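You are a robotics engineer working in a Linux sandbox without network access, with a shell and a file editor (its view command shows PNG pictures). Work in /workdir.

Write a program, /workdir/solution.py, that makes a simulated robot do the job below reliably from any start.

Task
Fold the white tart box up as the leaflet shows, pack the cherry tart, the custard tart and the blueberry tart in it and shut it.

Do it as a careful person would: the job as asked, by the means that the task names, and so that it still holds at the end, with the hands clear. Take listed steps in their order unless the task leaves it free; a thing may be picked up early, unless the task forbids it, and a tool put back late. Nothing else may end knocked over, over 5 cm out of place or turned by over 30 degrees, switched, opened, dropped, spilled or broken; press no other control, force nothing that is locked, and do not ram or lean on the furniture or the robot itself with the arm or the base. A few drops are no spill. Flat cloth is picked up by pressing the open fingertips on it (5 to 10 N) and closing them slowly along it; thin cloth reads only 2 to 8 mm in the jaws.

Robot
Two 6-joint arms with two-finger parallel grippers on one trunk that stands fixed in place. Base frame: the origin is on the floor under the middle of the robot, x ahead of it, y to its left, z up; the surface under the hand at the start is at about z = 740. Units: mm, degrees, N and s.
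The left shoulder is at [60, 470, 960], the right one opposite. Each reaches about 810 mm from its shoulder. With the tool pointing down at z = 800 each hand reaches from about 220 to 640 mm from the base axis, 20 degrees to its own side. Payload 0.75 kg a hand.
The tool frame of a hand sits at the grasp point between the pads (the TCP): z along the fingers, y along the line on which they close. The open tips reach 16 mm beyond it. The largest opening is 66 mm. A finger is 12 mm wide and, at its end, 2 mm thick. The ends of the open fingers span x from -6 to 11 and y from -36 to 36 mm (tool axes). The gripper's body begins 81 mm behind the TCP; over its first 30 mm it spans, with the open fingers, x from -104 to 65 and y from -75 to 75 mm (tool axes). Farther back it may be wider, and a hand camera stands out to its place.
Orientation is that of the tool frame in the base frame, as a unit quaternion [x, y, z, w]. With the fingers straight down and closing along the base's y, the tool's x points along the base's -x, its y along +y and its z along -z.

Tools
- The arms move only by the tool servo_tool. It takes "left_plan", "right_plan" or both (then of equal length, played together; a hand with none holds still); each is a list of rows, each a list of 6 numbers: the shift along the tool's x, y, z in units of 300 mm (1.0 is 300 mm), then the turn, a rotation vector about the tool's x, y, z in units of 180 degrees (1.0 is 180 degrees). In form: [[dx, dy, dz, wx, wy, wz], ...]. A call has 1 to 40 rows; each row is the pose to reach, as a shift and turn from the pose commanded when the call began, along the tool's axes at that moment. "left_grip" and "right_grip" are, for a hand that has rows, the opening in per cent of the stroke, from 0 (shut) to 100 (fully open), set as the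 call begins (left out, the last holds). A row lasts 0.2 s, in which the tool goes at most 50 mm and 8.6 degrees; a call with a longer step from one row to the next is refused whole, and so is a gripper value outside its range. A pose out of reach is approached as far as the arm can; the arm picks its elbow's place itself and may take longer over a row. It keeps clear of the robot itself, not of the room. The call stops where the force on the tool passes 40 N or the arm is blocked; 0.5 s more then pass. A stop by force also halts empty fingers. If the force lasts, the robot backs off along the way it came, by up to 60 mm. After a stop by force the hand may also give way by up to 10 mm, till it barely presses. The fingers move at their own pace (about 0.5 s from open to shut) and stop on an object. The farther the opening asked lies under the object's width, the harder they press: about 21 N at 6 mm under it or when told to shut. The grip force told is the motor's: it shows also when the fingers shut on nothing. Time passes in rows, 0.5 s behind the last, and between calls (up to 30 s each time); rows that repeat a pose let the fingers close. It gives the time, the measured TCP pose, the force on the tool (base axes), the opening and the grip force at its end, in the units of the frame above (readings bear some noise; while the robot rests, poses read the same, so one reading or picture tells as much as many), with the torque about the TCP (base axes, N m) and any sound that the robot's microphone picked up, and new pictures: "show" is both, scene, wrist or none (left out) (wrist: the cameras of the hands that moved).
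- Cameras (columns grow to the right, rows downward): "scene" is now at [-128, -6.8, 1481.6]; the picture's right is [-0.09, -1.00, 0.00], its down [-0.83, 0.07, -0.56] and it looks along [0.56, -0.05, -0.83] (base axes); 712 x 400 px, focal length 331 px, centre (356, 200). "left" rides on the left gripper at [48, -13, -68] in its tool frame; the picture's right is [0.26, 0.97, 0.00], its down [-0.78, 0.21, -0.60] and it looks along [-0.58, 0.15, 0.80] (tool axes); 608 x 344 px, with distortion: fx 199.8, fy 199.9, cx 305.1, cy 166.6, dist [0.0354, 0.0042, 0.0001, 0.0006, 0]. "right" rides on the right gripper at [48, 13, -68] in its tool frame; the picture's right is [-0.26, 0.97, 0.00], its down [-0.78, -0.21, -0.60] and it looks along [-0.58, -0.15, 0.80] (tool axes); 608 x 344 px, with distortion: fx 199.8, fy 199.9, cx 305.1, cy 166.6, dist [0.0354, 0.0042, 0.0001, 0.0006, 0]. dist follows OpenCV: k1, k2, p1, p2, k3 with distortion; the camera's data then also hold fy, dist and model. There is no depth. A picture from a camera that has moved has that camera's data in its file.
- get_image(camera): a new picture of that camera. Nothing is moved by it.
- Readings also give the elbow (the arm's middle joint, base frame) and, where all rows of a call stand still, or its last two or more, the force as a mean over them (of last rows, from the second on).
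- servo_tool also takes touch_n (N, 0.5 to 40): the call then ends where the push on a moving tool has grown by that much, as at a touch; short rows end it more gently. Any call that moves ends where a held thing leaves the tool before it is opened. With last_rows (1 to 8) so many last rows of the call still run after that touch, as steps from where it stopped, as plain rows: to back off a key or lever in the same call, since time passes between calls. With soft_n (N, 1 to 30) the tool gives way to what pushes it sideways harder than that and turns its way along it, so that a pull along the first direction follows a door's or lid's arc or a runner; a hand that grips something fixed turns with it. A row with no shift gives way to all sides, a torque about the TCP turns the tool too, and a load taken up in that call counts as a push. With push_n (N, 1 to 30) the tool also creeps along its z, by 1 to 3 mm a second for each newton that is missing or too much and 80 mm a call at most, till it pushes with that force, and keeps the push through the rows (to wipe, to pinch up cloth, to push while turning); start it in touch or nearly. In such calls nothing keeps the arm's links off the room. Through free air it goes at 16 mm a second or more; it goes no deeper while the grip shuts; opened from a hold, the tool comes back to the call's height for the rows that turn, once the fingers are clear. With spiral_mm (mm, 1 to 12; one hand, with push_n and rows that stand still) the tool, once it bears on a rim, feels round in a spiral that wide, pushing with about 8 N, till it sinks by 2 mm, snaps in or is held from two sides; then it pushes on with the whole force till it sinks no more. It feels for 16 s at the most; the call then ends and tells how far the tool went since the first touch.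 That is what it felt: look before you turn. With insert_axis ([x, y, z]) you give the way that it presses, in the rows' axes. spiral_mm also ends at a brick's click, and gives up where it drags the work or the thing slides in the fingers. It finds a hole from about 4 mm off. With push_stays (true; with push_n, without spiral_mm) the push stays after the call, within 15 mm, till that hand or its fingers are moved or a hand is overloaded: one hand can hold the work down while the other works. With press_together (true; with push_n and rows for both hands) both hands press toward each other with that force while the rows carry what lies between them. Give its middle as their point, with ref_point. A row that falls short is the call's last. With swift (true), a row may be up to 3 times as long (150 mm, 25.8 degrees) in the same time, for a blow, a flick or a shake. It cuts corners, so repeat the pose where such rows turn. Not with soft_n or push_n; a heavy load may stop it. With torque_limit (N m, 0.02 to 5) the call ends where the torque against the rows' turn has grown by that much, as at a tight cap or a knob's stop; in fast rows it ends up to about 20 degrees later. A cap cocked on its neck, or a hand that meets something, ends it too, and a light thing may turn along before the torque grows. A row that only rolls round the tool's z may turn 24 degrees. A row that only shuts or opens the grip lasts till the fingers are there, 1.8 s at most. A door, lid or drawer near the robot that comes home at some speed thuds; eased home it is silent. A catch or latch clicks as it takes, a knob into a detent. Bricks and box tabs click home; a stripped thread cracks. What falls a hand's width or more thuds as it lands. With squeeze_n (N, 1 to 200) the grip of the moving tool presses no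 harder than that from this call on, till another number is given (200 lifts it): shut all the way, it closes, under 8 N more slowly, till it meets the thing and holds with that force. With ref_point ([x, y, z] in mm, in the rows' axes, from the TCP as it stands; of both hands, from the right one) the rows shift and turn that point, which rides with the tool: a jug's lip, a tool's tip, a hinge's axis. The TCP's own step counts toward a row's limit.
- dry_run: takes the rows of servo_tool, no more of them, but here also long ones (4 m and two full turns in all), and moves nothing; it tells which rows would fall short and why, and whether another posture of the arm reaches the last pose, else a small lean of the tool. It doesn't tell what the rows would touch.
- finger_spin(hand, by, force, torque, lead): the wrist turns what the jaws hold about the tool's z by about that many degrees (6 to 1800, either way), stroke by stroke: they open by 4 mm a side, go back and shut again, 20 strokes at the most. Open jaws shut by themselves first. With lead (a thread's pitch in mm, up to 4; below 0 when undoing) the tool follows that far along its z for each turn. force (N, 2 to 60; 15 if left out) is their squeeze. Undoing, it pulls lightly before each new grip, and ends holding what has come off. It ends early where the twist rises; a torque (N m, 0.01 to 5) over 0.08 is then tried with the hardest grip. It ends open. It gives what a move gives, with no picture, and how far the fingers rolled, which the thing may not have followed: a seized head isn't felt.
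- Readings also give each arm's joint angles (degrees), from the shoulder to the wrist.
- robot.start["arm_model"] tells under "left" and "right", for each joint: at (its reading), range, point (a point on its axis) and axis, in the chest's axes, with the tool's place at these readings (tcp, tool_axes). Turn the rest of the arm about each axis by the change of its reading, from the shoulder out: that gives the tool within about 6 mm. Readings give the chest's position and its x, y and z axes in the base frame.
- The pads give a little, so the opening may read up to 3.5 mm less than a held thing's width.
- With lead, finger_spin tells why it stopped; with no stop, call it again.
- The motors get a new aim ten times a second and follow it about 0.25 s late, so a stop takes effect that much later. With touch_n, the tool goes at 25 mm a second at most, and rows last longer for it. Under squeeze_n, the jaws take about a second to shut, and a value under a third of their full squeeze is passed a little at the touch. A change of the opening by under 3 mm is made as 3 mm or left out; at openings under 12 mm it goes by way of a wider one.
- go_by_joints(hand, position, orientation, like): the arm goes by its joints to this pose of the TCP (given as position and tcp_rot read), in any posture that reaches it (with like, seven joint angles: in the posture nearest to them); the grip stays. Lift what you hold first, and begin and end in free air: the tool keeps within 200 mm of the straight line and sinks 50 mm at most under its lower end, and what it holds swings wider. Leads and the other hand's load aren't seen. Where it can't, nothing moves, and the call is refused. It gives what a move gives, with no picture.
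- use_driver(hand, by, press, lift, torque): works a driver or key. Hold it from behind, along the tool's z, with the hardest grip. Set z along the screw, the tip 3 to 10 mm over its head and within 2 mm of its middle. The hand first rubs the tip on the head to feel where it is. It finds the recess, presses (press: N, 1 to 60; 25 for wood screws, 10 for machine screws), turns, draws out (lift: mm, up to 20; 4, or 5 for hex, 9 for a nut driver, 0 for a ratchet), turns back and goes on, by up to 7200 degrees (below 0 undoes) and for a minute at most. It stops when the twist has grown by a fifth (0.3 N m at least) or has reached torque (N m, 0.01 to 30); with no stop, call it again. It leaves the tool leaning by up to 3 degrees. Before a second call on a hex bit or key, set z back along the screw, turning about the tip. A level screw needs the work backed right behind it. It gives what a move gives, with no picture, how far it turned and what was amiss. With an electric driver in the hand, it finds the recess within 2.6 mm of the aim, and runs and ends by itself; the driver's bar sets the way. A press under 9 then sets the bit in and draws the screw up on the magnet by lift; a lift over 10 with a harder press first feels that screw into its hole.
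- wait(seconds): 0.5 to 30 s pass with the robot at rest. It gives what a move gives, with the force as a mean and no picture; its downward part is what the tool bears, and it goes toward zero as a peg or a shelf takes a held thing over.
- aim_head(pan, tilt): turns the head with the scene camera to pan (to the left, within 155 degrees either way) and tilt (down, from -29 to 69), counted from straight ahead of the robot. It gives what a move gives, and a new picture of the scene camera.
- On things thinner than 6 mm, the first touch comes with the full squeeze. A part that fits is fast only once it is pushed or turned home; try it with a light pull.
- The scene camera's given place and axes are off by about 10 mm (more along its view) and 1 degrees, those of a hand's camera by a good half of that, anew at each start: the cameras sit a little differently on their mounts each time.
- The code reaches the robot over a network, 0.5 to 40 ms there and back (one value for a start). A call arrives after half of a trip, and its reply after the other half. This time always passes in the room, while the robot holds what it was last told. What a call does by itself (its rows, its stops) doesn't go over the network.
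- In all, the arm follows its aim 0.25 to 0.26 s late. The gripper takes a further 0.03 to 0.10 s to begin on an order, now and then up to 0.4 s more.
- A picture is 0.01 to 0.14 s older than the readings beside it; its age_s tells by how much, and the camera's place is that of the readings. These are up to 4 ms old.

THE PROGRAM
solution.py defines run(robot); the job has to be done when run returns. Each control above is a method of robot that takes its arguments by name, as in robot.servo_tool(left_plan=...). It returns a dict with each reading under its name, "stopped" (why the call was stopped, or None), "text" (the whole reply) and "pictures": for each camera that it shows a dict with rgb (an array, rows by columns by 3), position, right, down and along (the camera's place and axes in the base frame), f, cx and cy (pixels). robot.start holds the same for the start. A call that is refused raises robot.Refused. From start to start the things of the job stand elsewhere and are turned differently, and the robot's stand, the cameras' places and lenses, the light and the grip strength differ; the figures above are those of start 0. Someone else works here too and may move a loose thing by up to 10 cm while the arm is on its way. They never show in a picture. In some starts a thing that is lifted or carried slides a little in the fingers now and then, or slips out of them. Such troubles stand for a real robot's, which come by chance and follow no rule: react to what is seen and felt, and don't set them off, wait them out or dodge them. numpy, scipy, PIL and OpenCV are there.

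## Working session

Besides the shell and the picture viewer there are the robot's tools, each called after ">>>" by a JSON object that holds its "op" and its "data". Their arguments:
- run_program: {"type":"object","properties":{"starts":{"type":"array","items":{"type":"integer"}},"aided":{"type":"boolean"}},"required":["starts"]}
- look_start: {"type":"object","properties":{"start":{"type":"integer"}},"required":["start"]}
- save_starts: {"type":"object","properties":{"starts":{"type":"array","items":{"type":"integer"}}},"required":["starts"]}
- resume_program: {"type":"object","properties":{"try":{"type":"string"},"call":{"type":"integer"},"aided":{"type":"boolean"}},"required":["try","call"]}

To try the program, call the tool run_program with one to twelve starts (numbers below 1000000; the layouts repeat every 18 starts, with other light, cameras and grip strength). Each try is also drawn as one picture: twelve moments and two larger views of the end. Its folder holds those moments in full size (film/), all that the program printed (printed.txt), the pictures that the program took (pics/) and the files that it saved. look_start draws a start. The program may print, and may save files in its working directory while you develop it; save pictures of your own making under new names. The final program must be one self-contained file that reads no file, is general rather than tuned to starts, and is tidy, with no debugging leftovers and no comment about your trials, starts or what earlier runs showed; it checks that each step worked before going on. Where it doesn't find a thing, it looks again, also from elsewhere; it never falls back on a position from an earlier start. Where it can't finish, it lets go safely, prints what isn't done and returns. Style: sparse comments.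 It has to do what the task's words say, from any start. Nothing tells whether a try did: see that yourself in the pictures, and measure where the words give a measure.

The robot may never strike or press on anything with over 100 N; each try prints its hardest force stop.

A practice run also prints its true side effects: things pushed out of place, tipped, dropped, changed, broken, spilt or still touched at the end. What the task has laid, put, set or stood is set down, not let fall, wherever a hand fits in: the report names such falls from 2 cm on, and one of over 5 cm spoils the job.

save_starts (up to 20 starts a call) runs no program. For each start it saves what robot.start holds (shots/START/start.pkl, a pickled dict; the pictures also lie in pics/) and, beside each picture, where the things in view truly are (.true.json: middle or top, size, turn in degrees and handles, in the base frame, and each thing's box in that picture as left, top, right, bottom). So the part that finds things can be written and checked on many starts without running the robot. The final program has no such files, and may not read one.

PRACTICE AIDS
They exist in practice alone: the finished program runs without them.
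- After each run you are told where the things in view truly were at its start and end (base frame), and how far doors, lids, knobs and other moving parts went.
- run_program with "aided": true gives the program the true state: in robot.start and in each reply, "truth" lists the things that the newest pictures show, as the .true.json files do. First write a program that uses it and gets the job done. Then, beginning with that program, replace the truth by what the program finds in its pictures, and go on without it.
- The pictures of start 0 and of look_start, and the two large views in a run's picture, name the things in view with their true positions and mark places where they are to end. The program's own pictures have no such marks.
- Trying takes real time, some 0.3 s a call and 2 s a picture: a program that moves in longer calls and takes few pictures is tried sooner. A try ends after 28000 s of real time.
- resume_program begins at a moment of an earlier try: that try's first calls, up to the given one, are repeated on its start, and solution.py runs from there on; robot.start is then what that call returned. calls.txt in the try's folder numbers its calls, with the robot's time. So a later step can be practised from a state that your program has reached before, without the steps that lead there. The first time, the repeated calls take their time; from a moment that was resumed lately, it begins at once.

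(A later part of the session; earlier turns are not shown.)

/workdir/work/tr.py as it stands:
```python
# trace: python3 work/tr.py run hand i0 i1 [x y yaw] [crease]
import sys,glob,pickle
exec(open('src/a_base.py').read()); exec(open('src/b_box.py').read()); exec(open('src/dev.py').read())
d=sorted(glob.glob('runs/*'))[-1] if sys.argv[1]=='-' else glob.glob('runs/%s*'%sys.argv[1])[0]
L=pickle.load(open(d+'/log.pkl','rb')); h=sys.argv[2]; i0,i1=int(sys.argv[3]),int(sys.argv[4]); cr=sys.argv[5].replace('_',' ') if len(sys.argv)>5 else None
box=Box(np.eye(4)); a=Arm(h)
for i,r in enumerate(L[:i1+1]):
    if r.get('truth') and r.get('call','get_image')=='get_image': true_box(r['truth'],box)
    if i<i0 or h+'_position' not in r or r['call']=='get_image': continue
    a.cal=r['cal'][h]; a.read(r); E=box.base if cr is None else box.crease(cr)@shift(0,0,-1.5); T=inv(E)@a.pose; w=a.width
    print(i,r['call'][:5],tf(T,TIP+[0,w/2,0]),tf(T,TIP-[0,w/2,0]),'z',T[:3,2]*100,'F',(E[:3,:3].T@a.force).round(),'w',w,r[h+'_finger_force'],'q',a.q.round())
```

>>> {"op": "resume_program", "data": {"try": "028_start8", "call": 98, "aided": true}}

```text
start 8: the program ran to its end; ended at 335 s after 153 calls; force stops 1, the hardest at 41 N; side effects: none; picture: runs/035_start8/film.png
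truly, at the start (base frame, mm): white tart box middle [397.0, 5.0, 741.0], turned -4.0 degrees; cherry tart middle [278.0, -252.0, 751.0], turned 103.0 degrees; white tart box inside top [397.0, 6.0, 743.0], turned -4.0 degrees; custard tart middle [487.0, -296.0, 751.0], turned 114.0 degrees; blueberry tart middle [589.0, -265.0, 751.0], turned 117.0 degrees; white tart box left side middle [286.0, 12.0, 741.0], turned to -0.0 degrees (shut 90.0, open 0.0); white tart box left back ear middle [294.0, 127.0, 741.0], turned to 0.0 degrees (shut 90.0, open 0.0); white tart box left front ear middle [279.0, -103.0, 741.0], turned to -0.0 degrees (shut 90.0, open 0.0); white tart box back wall middle [404.0, 120.0, 741.0], turned to -0.0 degrees (shut 90.0, open 0.0); white tart box inner wall middle [385.0, -170.0, 741.0], turned to -0.0 degrees (shut 90.0, open 0.0); white tart box front wall middle [389.0, -111.0, 741.0], turned to -0.0 degrees (shut 90.0, open 0.0); white tart box wall top middle [387.0, -141.0, 741.0], turned to -0.0 degrees (shut 90.0, open 0.0); white tart box left lid wing middle [312.0, 240.0, 741.0], turned to 0.0 degrees (shut 90.0, open 0.0); white tart box right side middle [507.0, -3.0, 741.0], turned to -0.0 degrees (shut 90.0, open 0.0); white tart box lid middle [411.0, 230.0, 741.0], turned to 0.0 degrees (shut 90.0, open 0.0); white tart box right back ear middle [514.0, 112.0, 741.0], turned to 0.0 degrees (shut 90.0, open 0.0)
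truly, at the end (base frame, mm): white tart box middle [410.0, 37.0, 742.0], turned 14.0 degrees; cherry tart middle [278.0, -252.0, 751.0], turned 103.0 degrees; white tart box inside top [409.0, 39.0, 743.0], turned 14.0 degrees; custard tart middle [487.0, -296.0, 751.0], turned 114.0 degrees; blueberry tart middle [589.0, -265.0, 751.0], turned 117.0 degrees; white tart box lid flap middle [332.0, 360.0, 742.0], turned to 0.2 degrees (shut 90.0, open 0.0); white tart box lid middle [357.0, 257.0, 741.0], turned to 0.0 degrees (shut 90.0, open 0.0); white tart box left lid wing middle [280.0, 242.0, 762.0], turned to 93.4 degrees (shut 90.0, open 0.0); white tart box right lid wing middle [432.0, 279.0, 762.0], turned to 94.7 degrees (shut 90.0, open 0.0); white tart box back wall middle [383.0, 150.0, 742.0], turned to -0.0 degrees (shut 90.0, open 0.0); white tart box left back ear middle [297.0, 129.0, 768.0], turned to 0.1 degrees (shut 90.0, open 0.0); white tart box right back ear middle [469.0, 170.0, 768.0], turned to -4.2 degrees (shut 90.0, open 0.0); white tart box left side middle [324.0, 17.0, 768.0], turned to 81.6 degrees (shut 90.0, open 0.0); white tart box right side middle [494.0, 58.0, 768.0], turned to 84.3 degrees (shut 90.0, open 0.0); white tart box left front ear middle [351.0, -95.0, 768.0], turned to -0.3 degrees (shut 90.0, open 0.0); white tart box inner wall middle [450.0, -133.0, 742.0], turned to -0.1 degrees (shut 90.0, open 0.0)
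truly, parts that move: white tart box left side turns from 90 (shut) to 0 (open) degrees: -0 at the start, -0 to 138.2 on the way, 81.6 at the end; white tart box left back ear turns from 90 (shut) to 0 (open) degrees: 0 at the start, -7.4 to 0.8 on the way, 0.1 at the end; white tart box left front ear turns from 90 (shut) to 0 (open) degrees: -0 at the start, -7.4 to -0 on the way, -0.3 at the end; white tart box back wall turns from 90 (shut) to 0 (open) degrees: -0 at the start, -0.1 to 0.2 on the way, -0 at the end; white tart box inner wall turns from 90 (shut) to 0 (open) degrees: -0 at the start, -0.1 to -0 on the way, -0.1 at the end; white tart box front wall turns from 90 (shut) to 0 (open) degrees: -0 at the start, -0 to 0.4 on the way, 0.1 at the end; white tart box wall top turns from 90 (shut) to 0 (open) degrees: -0 at the start, -0.1 to -0 on the way, -0.1 at the end; white tart box left lid wing turns from 90 (shut) to 0 (open) degrees: 0 at the start, 0 to 156.4 on the way, 93.4 at the end
# 3 begin (425.0 31.1 -76.2) ns=1 nbe=1 fs=85 ffe=-4 fbe=-4
    21 rolled out [24.6 43.7] in [-7.2  1.6] roll 53.0 w52.8 f10 Fz31 dy-0.9 ang 62
# 27 lift near side (425.3 34.1 -76.3) ns=32 nbe=1 fs=84 ffe=-4 fbe=-4
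    44 held out [-6.3  3.9] in [-8.7  1.2] roll 47.7 w3.6 f12 Fz32 dy0.7 ang 138
# 50 fold near side (423.6 35.5 -76.7) ns=82 fs=84 ffe=-4 fbe=-4
    65 rolled out [26.9 34.4] in [2.2 1.6] roll 53.0 w41.1 f10 Fz25 dy-10.4 ang 56
# 72 lift far wing (413.4 34.8 -76.3) ns=82 fs=84 fw=28 ffe=-4 fbe=-4
    91 held out [-17.5   6.4] in [-22.9   0.3] roll 48.5 w8.1 f22 Fz32 dy0.2 ang 158
# 97 fold far wing (412.4 35.0 -76.3) ns=82 fs=84 fw=95 ffe=-4 fbe=-4
    113 rolled out [16.3 38.7] in [-11.5   1.4] roll 53.3 w46.5 f9 Fz28 dy-0.2 ang 65
# 120 lift near wing (412.2 36.0 -76.4) ns=82 nw=34 fs=84 fw=95 ffe=-4 fbe=-4
    138 held out [-18.6   6.9] in [-23.6   1.3] roll 48.6 w7.5 f24 Fz28 dy1.0 ang 156
# 144 fold near wing (409.5 37.5 -76.5) ns=82 nw=93 fs=84 fw=95 ffe=-4 fbe=-4
  NOTE 153 stopped in row 2 (left hand): the force on the tool passed its limit at 41 N 
FAILED the left hand was stopped (stopped in row 2 (left hand): the force on the tool passed its limit at 41 N (the readings are from after the stop); the commanded pose is now the measured one)
```

```bash
cd /workdir; python3 work/tr.py - left 146 153 flap | cut -c1-150; python3 work/tr.py - left 54 66 far_wing | cut -c1-150
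```

```text
146 servo [-0.3 48.6 88.2] [ -0.1 -11.5  92.8] z [  0.2  -7.6 -99.7] F [ 2. -1. -1.] w 60.3 0.1 q [ 19.   2. 133.   9.  42.  30.]
148 servo [-0.9 50.6  3.2] [-1.1 -9.6  7.1] z [ -0.6  -6.5 -99.8] F [-0. -1.  0.] w 60.3 0.1 q [ 19.  17. 135.  11.  25.  27.]
149 servo [ 0.9 49.1  3.9] [  0.7 -11.    8.2] z [  0.5  -7.  -99.7] F [ 1. -0. -2.] w 60.3 0.0 q [ 19.  17. 135.  11.  25.  27.]
150 servo [-1.3 49.4  3.9] [ -1.5 -10.7   8.2] z [ -0.5  -7.1 -99.7] F [-1.  1.  0.] w 60.3 0.1 q [ 19.  17. 135.  12.  25.  26.]
151 servo [ 0.6 49.   4. ] [  0.5 -11.2   8.3] z [  0.1  -7.2 -99.7] F [-1.  0.  2.] w 60.3 0.0 q [ 19.  17. 135.  11.  25.  26.]
152 servo [-1.  50.1 -2.7] [-1.5 -9.7  1.4] z [ -0.7  -6.8 -99.8] F [-1.  1. 19.] w 60.0 0.1 q [ 19.  18. 135.  12.  24.  25.]
153 servo [-1.2 50.1 -2.4] [-1.6 -9.8  1.2] z [ -0.2  -6.  -99.8] F [-1.  0.  4.] w 60.0 0.0 q [ 19.  18. 135.  10.  24.  27.]
54 servo [-1.3 47.4  2.9] [ -1.5 -12.4   7.2] z [  0.2  -7.3 -99.7] F [0. 0. 1.] w 60.0 0.0 q [ 22.  37.  96.   7.  50. -56.]
55 servo [-0.4 48.4  3.3] [ -0.4 -11.4   7.9] z [  0.   -7.7 -99.7] F [-2. -3.  1.] w 60.0 0.1 q [ 22.  37.  95.   7.  51. -56.]
56 servo [-0.7 48.7 -2.7] [ -0.5 -10.2   1.5] z [ -0.4  -7.1 -99.7] F [-2. -2. 21.] w 59.1 0.1 q [ 22.  38.  95.   6.  50. -55.]
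57 servo [-0.9 48.9 -3.1] [-0.8 -9.5  0.5] z [ -0.4  -6.1 -99.8] F [-2. -4. 36.] w 58.5 0.0 q [ 22.  38.  95.   6.  49. -55.]
58 servo [-0.9 48.7 -2.6] [ -0.8 -10.6   0.5] z [ -0.4  -5.4 -99.9] F [ 1. -1. 13.] w 59.4 0.0 q [ 22.  37.  96.   6.  49. -55.]
59 servo [-0.8 47.5 -2.4] [-0.9 -9.1  0.3] z [  0.1  -4.7 -99.9] F [ 2.  6. 16.] w 56.7 9.0 q [ 22.  37.  96.   6.  48. -55.]
60 servo [-0.9 45.6 -1.7] [ -0.9 -11.1   0.4] z [  0.1  -3.7 -99.9] F [ 3.  8. 17.] w 56.7 8.8 q [ 22.  37.  97.   5.  47. -54.]
61 servo [-1.1 39.6 17.7] [ -0.9 -12.6   0.7] z [  0.1  31.  -95.1] F [ 2.  8. 17.] w 54.9 8.9 q [ 29.  29. 113. -24.  27. -22.]
62 servo [-0.8 30.  30.8] [-0.8 -9.3  1.1] z [ -0.2  60.4 -79.7] F [ 1.  9. 23.] w 49.2 8.2 q [ 37.  29. 123. -81.  28.  39.]
63 servo [-2.3 16.9 34.4] [-2.4 -7.9  1.6] z [ -0.6  79.7 -60.3] F [ 0.  9. 23.] w 41.1 9.7 q [  44.   34.  128. -104.   45.   68.]
64 wait [-2.5 16.6 34.4] [-2.6 -8.2  1.6] z [ -0.7  79.8 -60.2] F [ 2. 10. 25.] w 41.1 9.7 q [  44.   34.  128. -104.   45.   68.]
66 servo [ 0.2 30.6 39. ] [-0.5  1.1  0.8] z [  1.5  79.1 -61.1] F [ 1. -1.  8.] w 48.3 0.0 q [  43.   33.  128. -104.   44.   67.]
```

```bash
cd /workdir; ls; ls src work runs | head -120; wc -l src/*
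```

```text
pics
runs
shots
solution.py
src
start0
work
runs:
002_start1
003_start4
004_start9
005_start8
006_start8
007_start8
008_start8
009_start8
010_start8
011_start8
012_start8
013_start8
014_start8
015_start8
016_start8
017_start8
018_start8
019_start8
020_start8
021_start8
022_start8
023_start8
024_start8
025_start8
026_start8
027_start8
028_start8
029_start8
030_start8
031_start8
032_start8
033_start8
034_start8
035_start8

src:
a_base.py
b_box.py
d_job.py
dev.py
s.py
x1.py

work:
a.png
b.png
c.png
clear.py
e1.py
fake.py
fit5.pkl
fit5b.pkl
geo.py
kin.py
lib0.py
lib1.py
m0.png
m1.png
m2.png
map.py
mk.sh
rect.png
show.py
t1.py
t2.py
t3.py
t4.py
t5.py
t6.py
t7.py
tr.py
vis0.py
vis1.py
zoom.py
  357 src/a_base.py
   77 src/b_box.py
  293 src/d_job.py
   39 src/dev.py
    7 src/s.py
   62 src/x1.py
  835 total
```

```bash
cd /workdir; cat src/a_base.py
```

```text
import cv2
import numpy as np
from scipy.ndimage import map_coordinates
from scipy.spatial.transform import Rotation

rad, deg, norm = np.radians, np.degrees, np.linalg.norm
TABLE = 740.
SIGN = {'left': -1, 'right': 1}
OTHER = {'left': 'right', 'right': 'left'}
TIP = np.array([2.5, 0, 15.5])


class Failed(Exception):
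    pass


# ---------------------------------------------------------------- poses

def unit(v):
    return np.asarray(v, float) / norm(v)


def cos(a):
    return np.cos(rad(a))


def sin(a):
    return np.sin(rad(a))


def rx(a):
    return np.array([[1, 0, 0], [0, cos(a), -sin(a)], [0, sin(a), cos(a)]])


def ry(a):
    return np.array([[cos(a), 0, sin(a)], [0, 1, 0], [-sin(a), 0, cos(a)]])


def rz(a):
    return np.array([[cos(a), -sin(a), 0], [sin(a), cos(a), 0], [0, 0, 1]])


def rotv(v):
    return cv2.Rodrigues(rad(np.asarray(v, float)))[0]


def logr(R):
    return deg(Rotation.from_matrix(R).as_rotvec())


def pose(R=np.eye(3), p=(0, 0, 0)):
    T = np.eye(4)
    T[:3, :3], T[:3, 3] = R, p
    return T


def shift(*d):
    return pose(p=d)


def inv(T):
    return pose(T[:3, :3].T, -T[:3, :3].T @ T[:3, 3])


def tf(T, P):
    return np.asarray(P, float) @ T[:3, :3].T + T[:3, 3]


def place(R, p, at=TIP):
    """The pose with orientation R whose point `at` lies at p."""
    return pose(R, np.asarray(p, float) - R @ np.asarray(at, float))


def blend(A, B, t, at=TIP):
    R = A[:3, :3] @ rotv(logr(A[:3, :3].T @ B[:3, :3]) * t)
    return place(R, tf(A, at) * (1 - t) + tf(B, at) * t, at)


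def apart(A, B, at=TIP):
    return norm(tf(A, at) - tf(B, at)), norm(logr(A[:3, :3].T @ B[:3, :3]))


def flat_pose(x, y, yaw):
    return pose(rz(yaw), [x, y, TABLE])


def yaw_of(T):
    return deg(np.arctan2(T[1, 0], T[0, 0]))


def wrap(a):
    return (a + 180) % 360 - 180


DOWN = ry(180)


# ---------------------------------------------------------------- arms

Q_MIN = np.array([-175, -104, 2, -175, -105, -175])
Q_MAX = np.array([175, 70, 178, 175, 126, 175])
STIFFNESS = np.array([.75, 3.5, 3.6, .8, 1.9, .2])  # N m per degree


def shoulder(hand):
    return np.array([60, -470. * SIGN[hand], 960])


def chain(hand, q):
    """Tool pose, and a point and the axis of each joint."""
    s, p0 = SIGN[hand], shoulder(hand)
    R1 = rz(s * q[0])
    R2 = R1 @ ry(q[1])
    R3 = R2 @ ry(q[2])
    R4 = R3 @ rz(s * q[3])
    R5 = R4 @ ry(q[4])
    R6 = R5 @ rz(s * q[5])
    p1 = p0 + R2 @ [59.55, 0, 300]
    p2 = p1 + R3[:, 2] * 300
    axes = np.array([[0, 0, s], R1[:, 1], R2[:, 1], s * R3[:, 2], R4[:, 1], s * R5[:, 2]])
    return pose(R6, p2 + R6[:, 2] * 199.8), np.array([p0, p0, p1, p2, p2, p2]), axes


def fk(hand, q):
    return chain(hand, q)[0]


def ik(hand, T):
    s = SIGN[hand]
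    w = T[:3, 3] - T[:3, 2] * 199.8 - shoulder(hand)
    upper, kink = np.hypot(59.55, 300), np.arctan2(59.55, 300)
    c = (w @ w - upper ** 2 - 300 ** 2) / (600 * upper)
    if abs(c) > 1:
        return None
    bend = np.arccos(c)
    rise = np.arctan2(np.hypot(w[0], w[1]), w[2]) - np.arctan2(300 * np.sin(bend), upper + 300 * c)
    q1, q2, q3 = deg([np.arctan2(w[1], w[0]), rise - kink, bend + kink])
    M = (rz(q1) @ ry(q2 + q3)).T @ T[:3, :3]
    q4, q5, q6 = deg([np.arctan2(M[1, 2], M[0, 2]), np.arccos(np.clip(M[2, 2], -1, 1)),
                      np.arctan2(M[2, 1], -M[2, 0])])
    return np.array([s * q1, q2, q3, s * q4, q5, s * q6])


def joint_margin(hand, T):
    q = ik(hand, T)
    return -99 if q is None else min((q - Q_MIN).min(), (Q_MAX - q).min())


def gravity_torque(hand, q):
    T, P, A = chain(hand, q)
    masses = ((P[0] + P[2]) / 2, .8, 1), ((P[2] + P[3]) / 2, .8, 2), (tf(T, [-8, 0, -130]), .9, 5)
    return sum(m * (np.arange(6) <= last) * (A * np.cross(p - P, [0, 0, -.00981])).sum(1)
               for p, m, last in masses)


def read_pose(reply, hand):
    return pose(Rotation.from_quat(reply[hand + '_tcp_rot']).as_matrix(), reply[hand + '_position'])


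class Arm:
    """One arm: where it truly is, and what to command so that it gets to a goal."""

    def __init__(self, hand):
        self.hand = hand
        self.cal = np.zeros(18)  # joint offsets, sag per N m, camera mount
        # A joint trails its command by a constant, by its weight, and by friction.
        self.lag = np.c_[np.zeros(6), [0, .05, 0, 0, 0, 0], [.15, .5, .45, .15, .4, .25], [0, .04, .04, 0, 0, 0]]
        spread = ([.05, 0, .1, 0], [.2, .05, .2, .03], [.2, .08, .2, .05], [.1, .3, .1, 0], [.1, .3, .2, 0],
                  [.1, 0, .1, 0])
        self.lag_cov = np.array([np.diag(np.square(s)) for s in spread])
        self.sense = np.zeros(6)
        self.load, self.press, self.trim = np.zeros(6), 0, 0
        self.command = self.goal = None

    def read(self, reply):
        self.q = np.delete(reply[self.hand + '_joint angles'], 2).astype(float)
        told = read_pose(reply, self.hand)
        for _ in range(2):
            T, P, A = chain(self.hand, self.q)
            J = np.r_[np.cross(A, T[:3, 3] - P).T, A.T * 100]
            miss = np.r_[told[:3, 3] - T[:3, 3], 100 * rad(logr(told[:3, :3] @ T[:3, :3].T))]
            self.q += deg(np.linalg.solve(J.T @ J + np.eye(6) * 100, J.T @ miss))
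        self.width, self.grip_force = reply[self.hand + '_gripper_width'], reply[self.hand + '_finger_force']
        self.force = np.array(reply.get(self.hand + '_mean force', reply[self.hand + '_force']))

    def error(self, q, cal=None):
        cal = self.cal if cal is None else cal
        return cal[:6] + cal[6:12] * gravity_torque(self.hand, q)

    @property
    def pose(self):
        return fk(self.hand, self.q + self.error(self.q))

    def solve(self, T):
        q = ik(self.hand, T)
        if q is None:
            raise Failed('a pose is out of reach')
        return q - self.error(q)

    def lag_terms(self, q):
        G = gravity_torque(self.hand, q)
        return np.c_[np.ones(6), G, -self.sense, -self.sense * abs(G)]

    def give(self, q, load):
        """How far the joints yield to a force (load[:3]) exerted at a tool point (load[3:])."""
        T, P, A = chain(self.hand, q)
        return np.cross(A, tf(T, load[3:]) - P) @ load[:3] / 1000 / STIFFNESS

    def commands(self, path, load, free):
        """Poses to command along a path, and the joints that end up sliding."""
        pressing = load[:3].any()
        loaded = pressing or self.load[:3].any()
        last = self.q if free else self.solve(self.goal)
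        run, out = np.zeros(6), []
        for i, T in enumerate(path):
            q = self.solve(T)
            step, last, t = q - last, q, (i + 1) / len(path)
            self.sense = np.clip(self.sense * (.5 if pressing else 1) + step / (.1 if loaded else .05), -1, 1)
            run = np.where(run * step > 0, run + step, step)
            give = self.give(q, self.load) * (1 - t) + self.give(q, load) * t
            out.append(fk(self.hand, q - (self.lag_terms(q) * self.lag).sum(1) + give))
        self.goal, self.load = path[-1], load
        return out, abs(run) > .6

    def learn(self, sliding):
        terms, seen = self.lag_terms(self.q), self.q - ik(self.hand, self.command)
        for j in np.flatnonzero(sliding):
            P, h = self.lag_cov[j], terms[j]
            gain = P @ h / (h @ P @ h + .01)
            self.lag[j] += gain * np.clip(seen[j] - h @ self.lag[j], -.6, .6)
            P += np.diag([.0005, 0, .0005, 0]) - np.outer(gain, h @ P)


class Stopped(Failed):
    pass


def divide(start, path, step, turn, at=TIP, least=1):
    out = []
    for T in path:
        far, angle = apart(start, T, at)
        n = int(max(least, np.ceil(far / step - 1e-6), np.ceil(angle / turn - 1e-6)))
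        out += [blend(start, T, (i + 1) / n, at) for i in range(n)]
        start = T
    return out


class Mover:
    def __init__(self, robot):
        self.robot = robot
        self.arm = {hand: Arm(hand) for hand in SIGN}
        self.take(robot.start)

    def take(self, reply):
        self.reply = reply
        for arm in self.arm.values():
            arm.read(reply)
        return reply

    def anchor(self, hand):
        """Make the commanded pose known by commanding the present one."""
        arm = self.arm[hand]
        T = fk(hand, arm.q)
        self.take(self.robot.go_by_joints(hand=hand, position=T[:3, 3].tolist(),
                                          orientation=Rotation.from_matrix(T[:3, :3]).as_quat().tolist(),
                                          like=np.insert(arm.q, 2, 0).tolist()))
        arm.command, arm.goal, arm.load = T, arm.pose, np.zeros(6)

    def go(self, hand, *path, step=25, turn=6, rows=1, hold=0, free=True, grip=None, press=None, at=TIP,
           push=(0, 0), carrying=False, **options):
        """Lead the hand through true poses; press is a downward force at the tool point `at`."""
        arm = self.arm[hand]
        if press and arm.press:
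            felt = norm(arm.force)
            arm.trim = .8 * arm.trim + np.clip(felt, .85 * arm.press, 30) - felt
            arm.trim = np.clip(arm.trim, -.6 * press, .3 * press)
        elif press is not None:
            arm.trim = 0
        if press is not None:
            arm.press = press
        load = arm.load if press is None else np.r_[push, -press - arm.trim, at]
        free = free and not load[:3].any() and not arm.load[:3].any()
        if press:
            rows = max(rows, int(abs(arm.solve(path[-1]) - arm.solve(arm.goal)).max() / 5 / len(path)))
        commands, sliding = arm.commands(divide(arm.goal, path, step, turn, least=rows), load, free)
        plan = divide(arm.command, commands, 48, 8.3, at=(0, 0, 0)) + commands[-1:] * hold
        if grip is not None:
            options[hand + '_grip'] = float(np.clip(grip / .66, 0, 100))
        while plan:
            part, plan = plan[:40], plan[40:]
            steps = [inv(arm.command) @ T for T in part]
            options[hand + '_plan'] = [(D[:3, 3] / 300).tolist() + (logr(D[:3, :3]) / 180).tolist() for D in steps]
            reply = self.take(self.robot.servo_tool(**options))
            arm.command = read_pose(reply, hand) if reply['stopped'] else part[-1]
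            if 'left the tool' in (reply['stopped'] or '') and not carrying:
                nearest = np.argmin([sum(apart(arm.command, T)) for T in part])
                plan = divide(arm.command, part[nearest:] + plan, 48, 8.3, at=(0, 0, 0))
            elif reply['stopped'] or 'out of reach' in reply['text']:
                arm.command, arm.goal, arm.load, arm.press = read_pose(reply, hand), arm.pose, np.zeros(6), 0
                raise Stopped('the %s hand was stopped (%s)' % (hand, reply['stopped'] or 'out of reach'))
        if free:
            arm.learn(sliding)

    def miss(self, hand, at=TIP):
        arm = self.arm[hand]
        return tf(arm.pose, at) - tf(arm.goal, at)

    def settle(self, hand, tolerance=.8):
        for _ in range(3):
            if norm(self.miss(hand)) > tolerance:
                self.go(hand, self.arm[hand].goal)

    def insist(self, hand, at=TIP, limit=12, tolerance=1.):
        """Push on until a tool point is where it should be, against what resists it."""
        arm = self.arm[hand]
        goal, extra = arm.goal, np.zeros(3)
        for _ in range(4):
            miss = tf(goal, at) - tf(arm.pose, at)
            if norm(miss) < tolerance or norm(extra) > limit - .1:
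                break
            extra += miss
            extra *= min(1, limit / norm(extra))
            self.go(hand, shift(*extra) @ goal, free=False, rows=2)

    def rise(self, hand, height, **options):
        T = self.arm[hand].goal
        self.go(hand, shift(0, 0, max(0, TABLE + height - tf(T, TIP)[2])) @ T, **options)


# ---------------------------------------------------------------- clearance

def hand_blocks(hand, width):
    """The gripper as blocks (low corner, high corner) in the tool frame."""
    w, y = width / 2, 13 * SIGN[hand]
    blocks = [[(-37, -75, -108), (17, 75, -78)], [(-40, -35, -215), (30, 35, -108)],
              [(17, y - 22, -110), (65, y + 22, -66)], [(-118, -25, -145), (-37, 25, -95)]]
    for back, front, half, thick in ((0, 15.5, 7, 5), (-16, 0, 13, 11), (-36, -16, 20, 18), (-78, -36, 28, 26)):
        blocks += [[(-half, w, back), (half, w + thick, front)], [(-half, -w - thick, back), (half, -w, front)]]
    return np.array(blocks, float)


GRID = np.stack(np.meshgrid(*[[0, .5, 1]] * 3), -1).reshape(-1, 1, 3)
DECK = np.array([[(-400, -605, 0), (185, 605, 833)]], float)


def block_points(blocks):
    return (blocks[:, 0] + GRID * (blocks[:, 1] - blocks[:, 0])).reshape(-1, 3)


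def block_gap(blocks, points):
    outside = np.maximum(blocks[:, None, 0] - points, points - blocks[:, None, 1])
    return (norm(np.maximum(outside, 0), axis=-1) + np.minimum(outside.max(-1), 0)).min()


def forearm(hand, T):
    _, P, _ = chain(hand, ik(hand, T))
    return np.linspace(P[2], P[3], 8)
```

```bash
cd /workdir; cat src/b_box.py src/d_job.py
```

```text
# ---------------------------------------------------------------- the box

# Blank frame: origin under the middle of the base, x to the front wall, y to the far side.
CARD = 3.


def mirrored(half):
    half = np.array(half, float)
    return np.vstack([half, half[::-1] * [1, -1]])


def make_panels():
    """name: (parent, crease frame with y outward, outline on the flat blank)"""
    def crease(x, y, outward):
        return pose(rz(outward - 90), [x, y, CARD / 2])

    panels = {
        'base': (None, None, mirrored([(89.1, 84), (-89, 84)])),
        'front': ('base', crease(89.1, 0, 0), mirrored([(142.3, 85.2), (89.1, 85.2)])),
        'top': ('front', crease(142.3, 0, 0), mirrored([(149, 81.3), (142.3, 81.3)])),
        'inner': ('top', crease(149, 0, 0),
                  mirrored([(200, 27), (203, 30), (203, 61), (200, 64), (200, 78.6), (149, 81.3)])),
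        'back': ('base', crease(-89, 0, 180), mirrored([(-89, 84), (-142, 84)])),
        'lid': ('back', crease(-142, 0, 180), mirrored([(-142, 79.4), (-310.4, 79.4)])),
        'flap': ('lid', crease(-310.4, 0, 180), mirrored([(-310.4, 75), (-356, 63.5)]))}
    side = np.array([(86.3, 84), (86.3, 137.2), (-86.3, 137.2), (-86.3, 84)])
    ear = np.array([(85.7, 87), (145.7, 87), (145.7, 125.3), (125.5, 135.1), (85.7, 135.1)])
    wing = np.array([(-148.5, 79.4), (-150, 87), (-158, 99.5), (-174, 112), (-197.5, 124.7), (-286.5, 124.7),
                     (-304, 79.4)])
    for name, s in (('near', -1), ('far', 1)):
        panels[name + ' side'] = ('base', crease(0, 84 * s, 90 * s), (side * [1, s])[::s])
        panels[name + ' wing'] = ('lid', crease(-242, 79.4 * s, 90 * s), (wing * [1, s])[::s])
        for end, e in (('front', 1), ('back', -1)):
            panels['%s %s ear' % (name, end)] = (name + ' side', crease(85.7 * e, 111 * s, 90 - 90 * e),
                                                 (ear * [e, s])[::e * s])
    return panels


PANELS = make_panels()
CREASES = list(PANELS)[1:]


def length_of(name):
    _, crease, outline = PANELS[name]
    return tf(inv(crease), np.c_[outline, np.zeros(len(outline))])[:, 1].max()


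def along_outline(outline, spacing):
    return np.vstack([np.linspace(a, b, int(norm(b - a) / spacing) + 1, endpoint=False)
                      for a, b in zip(outline, np.roll(outline, -1, 0))])


RIMS = {name: along_outline(np.c_[p[2], np.full(len(p[2]), CARD / 2)], 12) for name, p in PANELS.items()}


class Box:
    def __init__(self, base):
        self.base = base
        self.angle = dict.fromkeys(CREASES, 0.)

    def frames(self):
        """For each panel, the pose that takes it from the flat blank to the room."""
        out = {'base': self.base}
        for name in CREASES:
            parent, crease, _ = PANELS[name]
            out[name] = out[parent] @ crease @ pose(rx(self.angle[name])) @ inv(crease)
        return out

    def crease(self, name):
        return self.frames()[PANELS[name][0]] @ PANELS[name][1]

    def standing(self, but=()):
        """Points on the rims of the panels that stand off the table."""
        P = np.vstack([tf(F, RIMS[name]) for name, F in self.frames().items() if name not in but] + [[0, 0, 1e4]])
        return P[P[:, 2] > TABLE + 8]


# ---------------------------------------------------------------- the job

OPEN = 66.
PARK = {'left': place(DOWN, [330, 400, 930]), 'right': place(DOWN, [330, -400, 930])}


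def fingertip(side, width=OPEN):
    return TIP + [0, side * width / 2, 0]


class Stance:
    """Poses of a hand that rolls about its inner fingertip, which stands just behind a crease."""

    def __init__(self, box, name, along, flip, lean, inset):
        self.box, self.name, self.flip = box, name, flip
        self.foot = np.array([along, -inset, 0.])
        self.R = ry(lean) @ DOWN @ rz(90 - 90 * flip)
        self.floor = CARD

    def frame(self):
        return self.box.crease(self.name) @ shift(0, 0, -CARD / 2)

    def at(self, width):
        return fingertip(-self.flip, width)

    def pose(self, roll, width, height=CARD):
        return self.frame() @ place(rx(roll) @ self.R, self.foot + [0, 0, height + self.floor - CARD], self.at(width))

    def roll_of(self, T):
        return deg(np.arcsin(self.flip * T[2, 1]))

    def settle_on(self, T, width):
        """Take the place where the fingertip has come to stand; gives the hand's roll there."""
        p = tf(inv(self.frame()) @ T, self.at(width))
        self.foot[:2], self.floor = p[:2], p[2]
        return self.roll_of(T)


class Job(Mover):
    def __init__(self, robot):
        super().__init__(robot)
        self.box = None
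        self.touching = ()

    def ease(self, hand, path, width):
        """How much room the tightest pose of a path leaves; under 0 it is too tight."""
        joints = [ik(hand, T) for T in path]
        if any(q is None for q in joints) or abs(np.diff(joints + joints[-1:], axis=0)).max() > 150:
            return -999
        limit = min(min((q - Q_MIN).min(), (Q_MAX - q).min(), q[4] - 8) for q in joints)
        other = self.arm[OTHER[hand]]
        own, theirs = hand_blocks(hand, width), hand_blocks(other.hand, other.width)
        points, their_points = block_points(own), tf(other.goal, block_points(theirs))
        their_arm, card = forearm(other.hand, other.goal), self.box.standing(self.touching)
        room = [4 * (limit - 7) if limit > 1 else limit - 100]
        for T in path:
            back, there = inv(T), tf(T, points)
            room += [block_gap(own, tf(back, their_points)) - 30, block_gap(own, tf(back, their_arm)) - 65,
                     block_gap(theirs, tf(inv(other.goal), there)) - 30, block_gap(DECK, there) - 25,
                     block_gap(theirs, tf(inv(other.goal), forearm(hand, T))) - 65,
                     tf(T, block_points(own[:4]))[:, 2].min() - TABLE - 5,
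                     2 * (block_gap(own, tf(back, card)) - 8)]
        return min(room)

    def choose(self, hand, choices, width):
        """The index of the first choice (a list of poses) with room enough, else of the roomiest."""
        rooms = []
        for path in choices:
            rooms.append(self.ease(hand, path, width))
            if rooms[-1] >= 0:
                break
        if max(rooms) < -27:
            raise Failed('the %s hand finds no room for its work' % hand)
        return int(np.argmax(rooms))

    def swing(self, hand, T, **options):
        """Go to T through free air, by way of the hand's own side or from higher up if need be."""
        start = self.arm[hand].goal
        home = tf(PARK[hand], TIP)

        def leg(A, B):
            a, b = ik(hand, A), ik(hand, B)
            if a is None or b is None:
                return [B]
            n = int(max(abs(b - a).max() / 7, apart(A, B)[0] / 40)) + 1
            return [place(fk(hand, q)[:3, :3], p) for q, p in
                    zip(np.linspace(a, b, n + 1)[1:], np.linspace(tf(A, TIP), tf(B, TIP), n + 1)[1:])]

        def drawn_back(A, share, up):
            p, q = tf(A, TIP), ik(hand, A)
            p = p + (home - p) * share + [0, 0, up]
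            turn = deg(np.arctan2(*(p - shoulder(hand))[1::-1])) - SIGN[hand] * q[0]
            return place(rz(turn) @ A[:3, :3], p)

        if ik(hand, T) is None:
            raise Failed('a pose is out of reach')
        routes = [[]] + [[drawn_back(start, s, up), drawn_back(T, s, up)]
                         for s, up in ((.25, 20), (0, 70), (.5, 30), (1, 0), (.3, 130))]
        paths = [sum((leg(A, B) for A, B in zip([start] + route, route + [T])), []) for route in routes]
        touching, self.touching = self.touching, ()
        path = paths[self.choose(hand, [p[1:-1:2] or p for p in paths], OPEN)]
        self.touching = touching
        self.go(hand, *path, step=45, turn=8, **options)

    def park(self, hand):
        self.rise(hand, 100)
        self.swing(hand, PARK[hand])

    def hover(self, hand, T, height=100, **options):
        self.rise(hand, height)
        self.swing(hand, shift(0, 0, TABLE + height - tf(T, TIP)[2]) @ T, **options)

    def hold(self, hand, x, slant=30, force=15):
        """Pin the base to the table with shut fingers, the hand leaning away along the blank."""
        away = SIGN[hand]
        T = self.box.base @ place(ry(away * slant) @ DOWN @ rz(180 * (away < 0)), [x, 0, CARD + 2])
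        self.hover(hand, T, grip=0, squeeze_n=200)
        self.go(hand, shift(0, 0, 5) @ T)
        self.settle(hand, 1.5)
        self.go(hand, T, press=force, rows=4)

    def let_go(self, hand):
        arm = self.arm[hand]
        self.go(hand, shift(0, 0, 4) @ arm.goal, press=0, rows=3)
        self.go(hand, arm.goal @ shift(0, 0, -60))
        self.park(hand)

    def stance(self, hand, name, spots, inset, rolls):
        """How the hand stands at a crease, its closing line across it and one fingertip `inset` behind it:
        where along it, which finger is the outer one, and how far it leans along it for the sake of reach."""
        options = [Stance(self.box, name, along, flip, lean, inset)
                   for lean in (0, 6, -6, 12, -12) for along in spots for flip in (1, -1)]
        choices = [[s.pose(0, OPEN, 90)] + [s.pose(roll, width) for roll, width in rolls] for s in options]
        return options[self.choose(hand, choices, OPEN)]

    def stand(self, hand, stance, roll, width, force):
        """Set the open fingers down astride a crease."""
        self.hover(hand, stance.pose(roll, width), 90, grip=width, squeeze_n=200)
        self.look()
        self.go(hand, stance.pose(roll, width, 30), stance.pose(roll, width, 8), step=10)
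        self.settle(hand)
        self.go(hand, stance.pose(roll, width, 3.5), press=force, rows=4, at=stance.at(width * .6))

    def roll_to(self, hand, stance, roll, width, brace=0, **options):
        """Roll about the pressed inner fingertip; brace takes part of the jaws' pull off that fingertip."""
        self.go(hand, stance.pose(roll, width), press=20, at=stance.at(width), push=-brace * stance.frame()[:2, 1],
                turn=4, rows=2, **options)

    def drop_edge(self, hand, stance):
        arm = self.arm[hand]
        roll = stance.settle_on(arm.pose, arm.width)
        widths = np.linspace(arm.width, OPEN, 2 + int((OPEN - arm.width) / 9))[1:]
        for roll, width in [(roll, w) for w in widths] + [(3, OPEN)]:
            self.go(hand, stance.pose(roll, width), press=10, at=stance.at(width), grip=width, rows=2)
        self.go(hand, stance.pose(3, OPEN, 10), press=0, rows=2)
        self.go(hand, stance.pose(0, OPEN, 80))

    def lift_edge(self, hand, name, spots, reach, angle, squeeze):
        """Raise a panel off the table: one fingertip pins the card behind the crease, the other presses on the
        panel's edge from outside and lifts it as the hand rolls."""
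        arm, inset = self.arm[hand], min(11, 62 - reach)
        width = reach + inset + 4
        self.touching = (name, 'inner')
        stance = self.stance(hand, name, spots, inset, [(-4, OPEN), (angle / 2, 60), (angle, 60)])
        self.stand(hand, stance, -4, width, 14)
        level = stance.settle_on(arm.pose, arm.width)
        heights = lambda: tf(arm.pose, [fingertip(stance.flip, arm.width), stance.at(arm.width)])[:, 2]
        ground, inner = heights()
        # Shift the load to the inner fingertip until the outer one barely touches the table.
        for level in level + np.arange(1, 8) * .45:
            self.roll_to(hand, stance, level, width)
            before, (outer, inner) = inner, heights()
            ground = min(ground, outer)
            if outer > ground + .3 and inner > before - .25:
                break
        stance.settle_on(arm.pose, arm.width)
        self.roll_to(hand, stance, level, width - 4, 2, grip=reach - 10, squeeze_n=squeeze, hold=2)
        for roll in (level + .8, angle * .35, angle * .7, angle):
            if arm.width > reach - 6:
                self.roll_to(hand, stance, roll, arm.width - (roll > 5) * 2, 4)
        self.take(self.robot.wait(seconds=3))
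        self.trace(hand, stance, 'rolled')
        self.drop_edge(hand, stance)

    def fold_over(self, hand, name, spots, angle, seconds):
        """Fold a raised panel: one fingertip pins the card behind the crease, the other closes on the panel and
        stands it up, and the hand rolls over with it."""
        arm, reach = self.arm[hand], length_of(name)
        last, edge = min(angle - 93, 48), reach * cos(self.box.angle[name])
        inset = min((reach * sin(angle - 90 - last) + CARD) / cos(last), OPEN - 6 - edge)
        self.touching = (name,)
        stance = self.stance(hand, name, spots, inset, [(0, OPEN), (last / 2, 30), (last, 12)])
        self.stand(hand, stance, -1, OPEN, 16)
        stance.settle_on(arm.pose, arm.width)
        roll, stuck = -1.5, False
        for _ in range(14):
            if arm.width < inset * cos(roll) + 17:
                break
            if stuck and roll >= last:
                return self.drop_edge(hand, stance)
            roll, aim = min(roll + 17 * stuck, last), arm.width - 7
            self.roll_to(hand, stance, roll, aim + 3 * stuck, 2, grip=aim, squeeze_n=12)
            stuck = arm.width > aim + 3.5 and arm.grip_force > 7
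        self.roll_to(hand, stance, last, arm.width)
        if arm.width > 24:
            self.roll_to(hand, stance, last, arm.width / 2 + 4, grip=arm.width / 2 + 4)
        self.roll_to(hand, stance, last, 3 + inset / 5, grip=0, squeeze_n=14, hold=3)
        if seconds:
            self.take(self.robot.wait(seconds=seconds))
        self.trace(hand, stance, 'held')
        for roll, width in ((last, 14), (last / 2, inset + 12), (0, inset + 22)):
            self.roll_to(hand, stance, roll, width, grip=width)
        self.go(hand, stance.pose(0, width, 10), press=0, rows=2)
        self.go(hand, stance.pose(0, width + 16, 24), stance.pose(0, width + 16, 80), grip=width + 16)

    def slide(self, goal):
        """Take the box by its far side and slide it to a pose."""
        hand, start = 'left', self.box.base
        self.touching = ('far side',)
        grasps = [place(ry(lean) @ DOWN @ rz(spin), [x, 85, 26])
                  for lean in (0, -10, 10) for x in (-30, -60, 0) for spin in (0, 180)]
        grasp = grasps[self.choose(hand, [[blend(start @ g, goal @ g, t) for t in (0, .3, .7, 1)] for g in grasps], 40)]
        self.hover(hand, start @ grasp, 90, grip=40, squeeze_n=200)
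        self.go(hand, start @ grasp)
        self.settle(hand, 1.5)
        self.go(hand, start @ grasp, grip=0, squeeze_n=16, hold=4, free=False)
        lifted = shift(0, 0, 1.5)
        self.go(hand, *[lifted @ blend(start, goal, t, at=(0, 0, 0)) @ grasp for t in np.linspace(0, 1, 9)[1:]], step=15, turn=4)
        self.settle(hand, 2)
        self.go(hand, goal @ grasp, grip=30, hold=2, free=False)
        self.rise(hand, 90)

    def fold_ear(self, hand, name, angle, seconds):
        """Sweep an ear round its upright crease with the shut fingers."""
        E, radius = self.box.crease(name), 38
        up = np.sign(E[2, 0])
        spots = [tf(E, [up * 24, radius * cos(a), radius * sin(a)])
                 for a in np.linspace(self.box.angle[name] - 42, angle - 21, 15)]
        toward = (spots[7] - shoulder(hand))[:2]
        heading = deg(np.arctan2(toward[1], toward[0]))
        at = TIP - [0, 0, 20]
        choices = [[place(rz(heading) @ ry(-slant) @ DOWN @ rz(spin), p, at) for p in spots]
                   for slant in (8, 16, 24, 32) for spin in SIGN[hand] * np.array([-90, -135, -45, 0])]
        self.touching = (name,)
        path = choices[self.choose(hand, [[shift(0, 0, 60) @ c[0]] + c[::2] for c in choices], 0)]
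        self.hover(hand, path[0], 90, grip=0, squeeze_n=200)
        self.go(hand, path[0])
        self.settle(hand, 2)
        self.go(hand, *path[1:], step=8, free=False)
        self.insist(hand, at, 6)
        self.peek(name)
        if seconds:
            self.take(self.robot.wait(seconds=seconds))
        self.go(hand, *path[-2:-7:-1], shift(0, 0, 45) @ path[-7], step=12, free=False)

    def lock_front(self):
        """Curl the front wall up, the inner wall over and down, and squeeze its tabs home."""
        hand = 'right'

        def at(x, z, slant, width, finger, turn):
            side = finger * (1 if turn == 90 else -1)
            return self.box.base @ place(ry(slant) @ DOWN @ rz(turn), [x, 0, z], fingertip(side, width))

        self.touching = ('front', 'top', 'inner')
        turn = (90, -90)[self.choose(hand, [[at(215, 5, 35, 0, 1, t), at(91, 41, 0, 40, -1, t)] for t in (90, -90)], 40)]
        lead = lambda x, z, slant, width=0: at(x, z, slant, width, 1, turn)
        trail = lambda x, z, slant, width: at(x, z, slant, width, -1, turn)
        self.hover(hand, lead(218, 5, 35), grip=0, squeeze_n=200)
        self.go(hand, lead(218, 5, 35), step=15)
        self.settle(hand)
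        self.go(hand, lead(192, 6, 35), lead(170, 32, 35), lead(140, 60, 38), lead(115, 76, 42), step=6, free=False)
        self.peek('raised')
        self.go(hand, lead(113, 78, 42, 55), grip=55, rows=3, free=False)
        self.go(hand, lead(80, 78, 42, 55), step=6, free=False)
        self.peek('80')
        self.go(hand, trail(91, 41, 42, 55), step=6, free=False)
        self.peek('trail')
        self.go(hand, trail(91, 41, 20, 48), grip=48, turn=4, free=False)
        self.peek('20')
        self.go(hand, trail(91, 38, 0, 42), grip=42, turn=4, free=False)
        self.peek('0')
        self.go(hand, trail(91, 18, 0, 32), grip=32, step=5, free=False)
        self.peek('down')
        for width in (24, 17, 12):
            self.go(hand, trail(91, 18, 0, width), grip=width, rows=3, free=False, squeeze_n=15)
            self.peek('w%d' % width)
        self.go(hand, trail(91, 18, 0, 9), grip=0, rows=3, hold=3, free=False, squeeze_n=15)
        self.peek('shut')
        self.go(hand, trail(95, 18, 0, 20), grip=20, rows=3, free=False)
        self.peek('open')
        self.go(hand, trail(95, 90, 0, 20), free=False)
```

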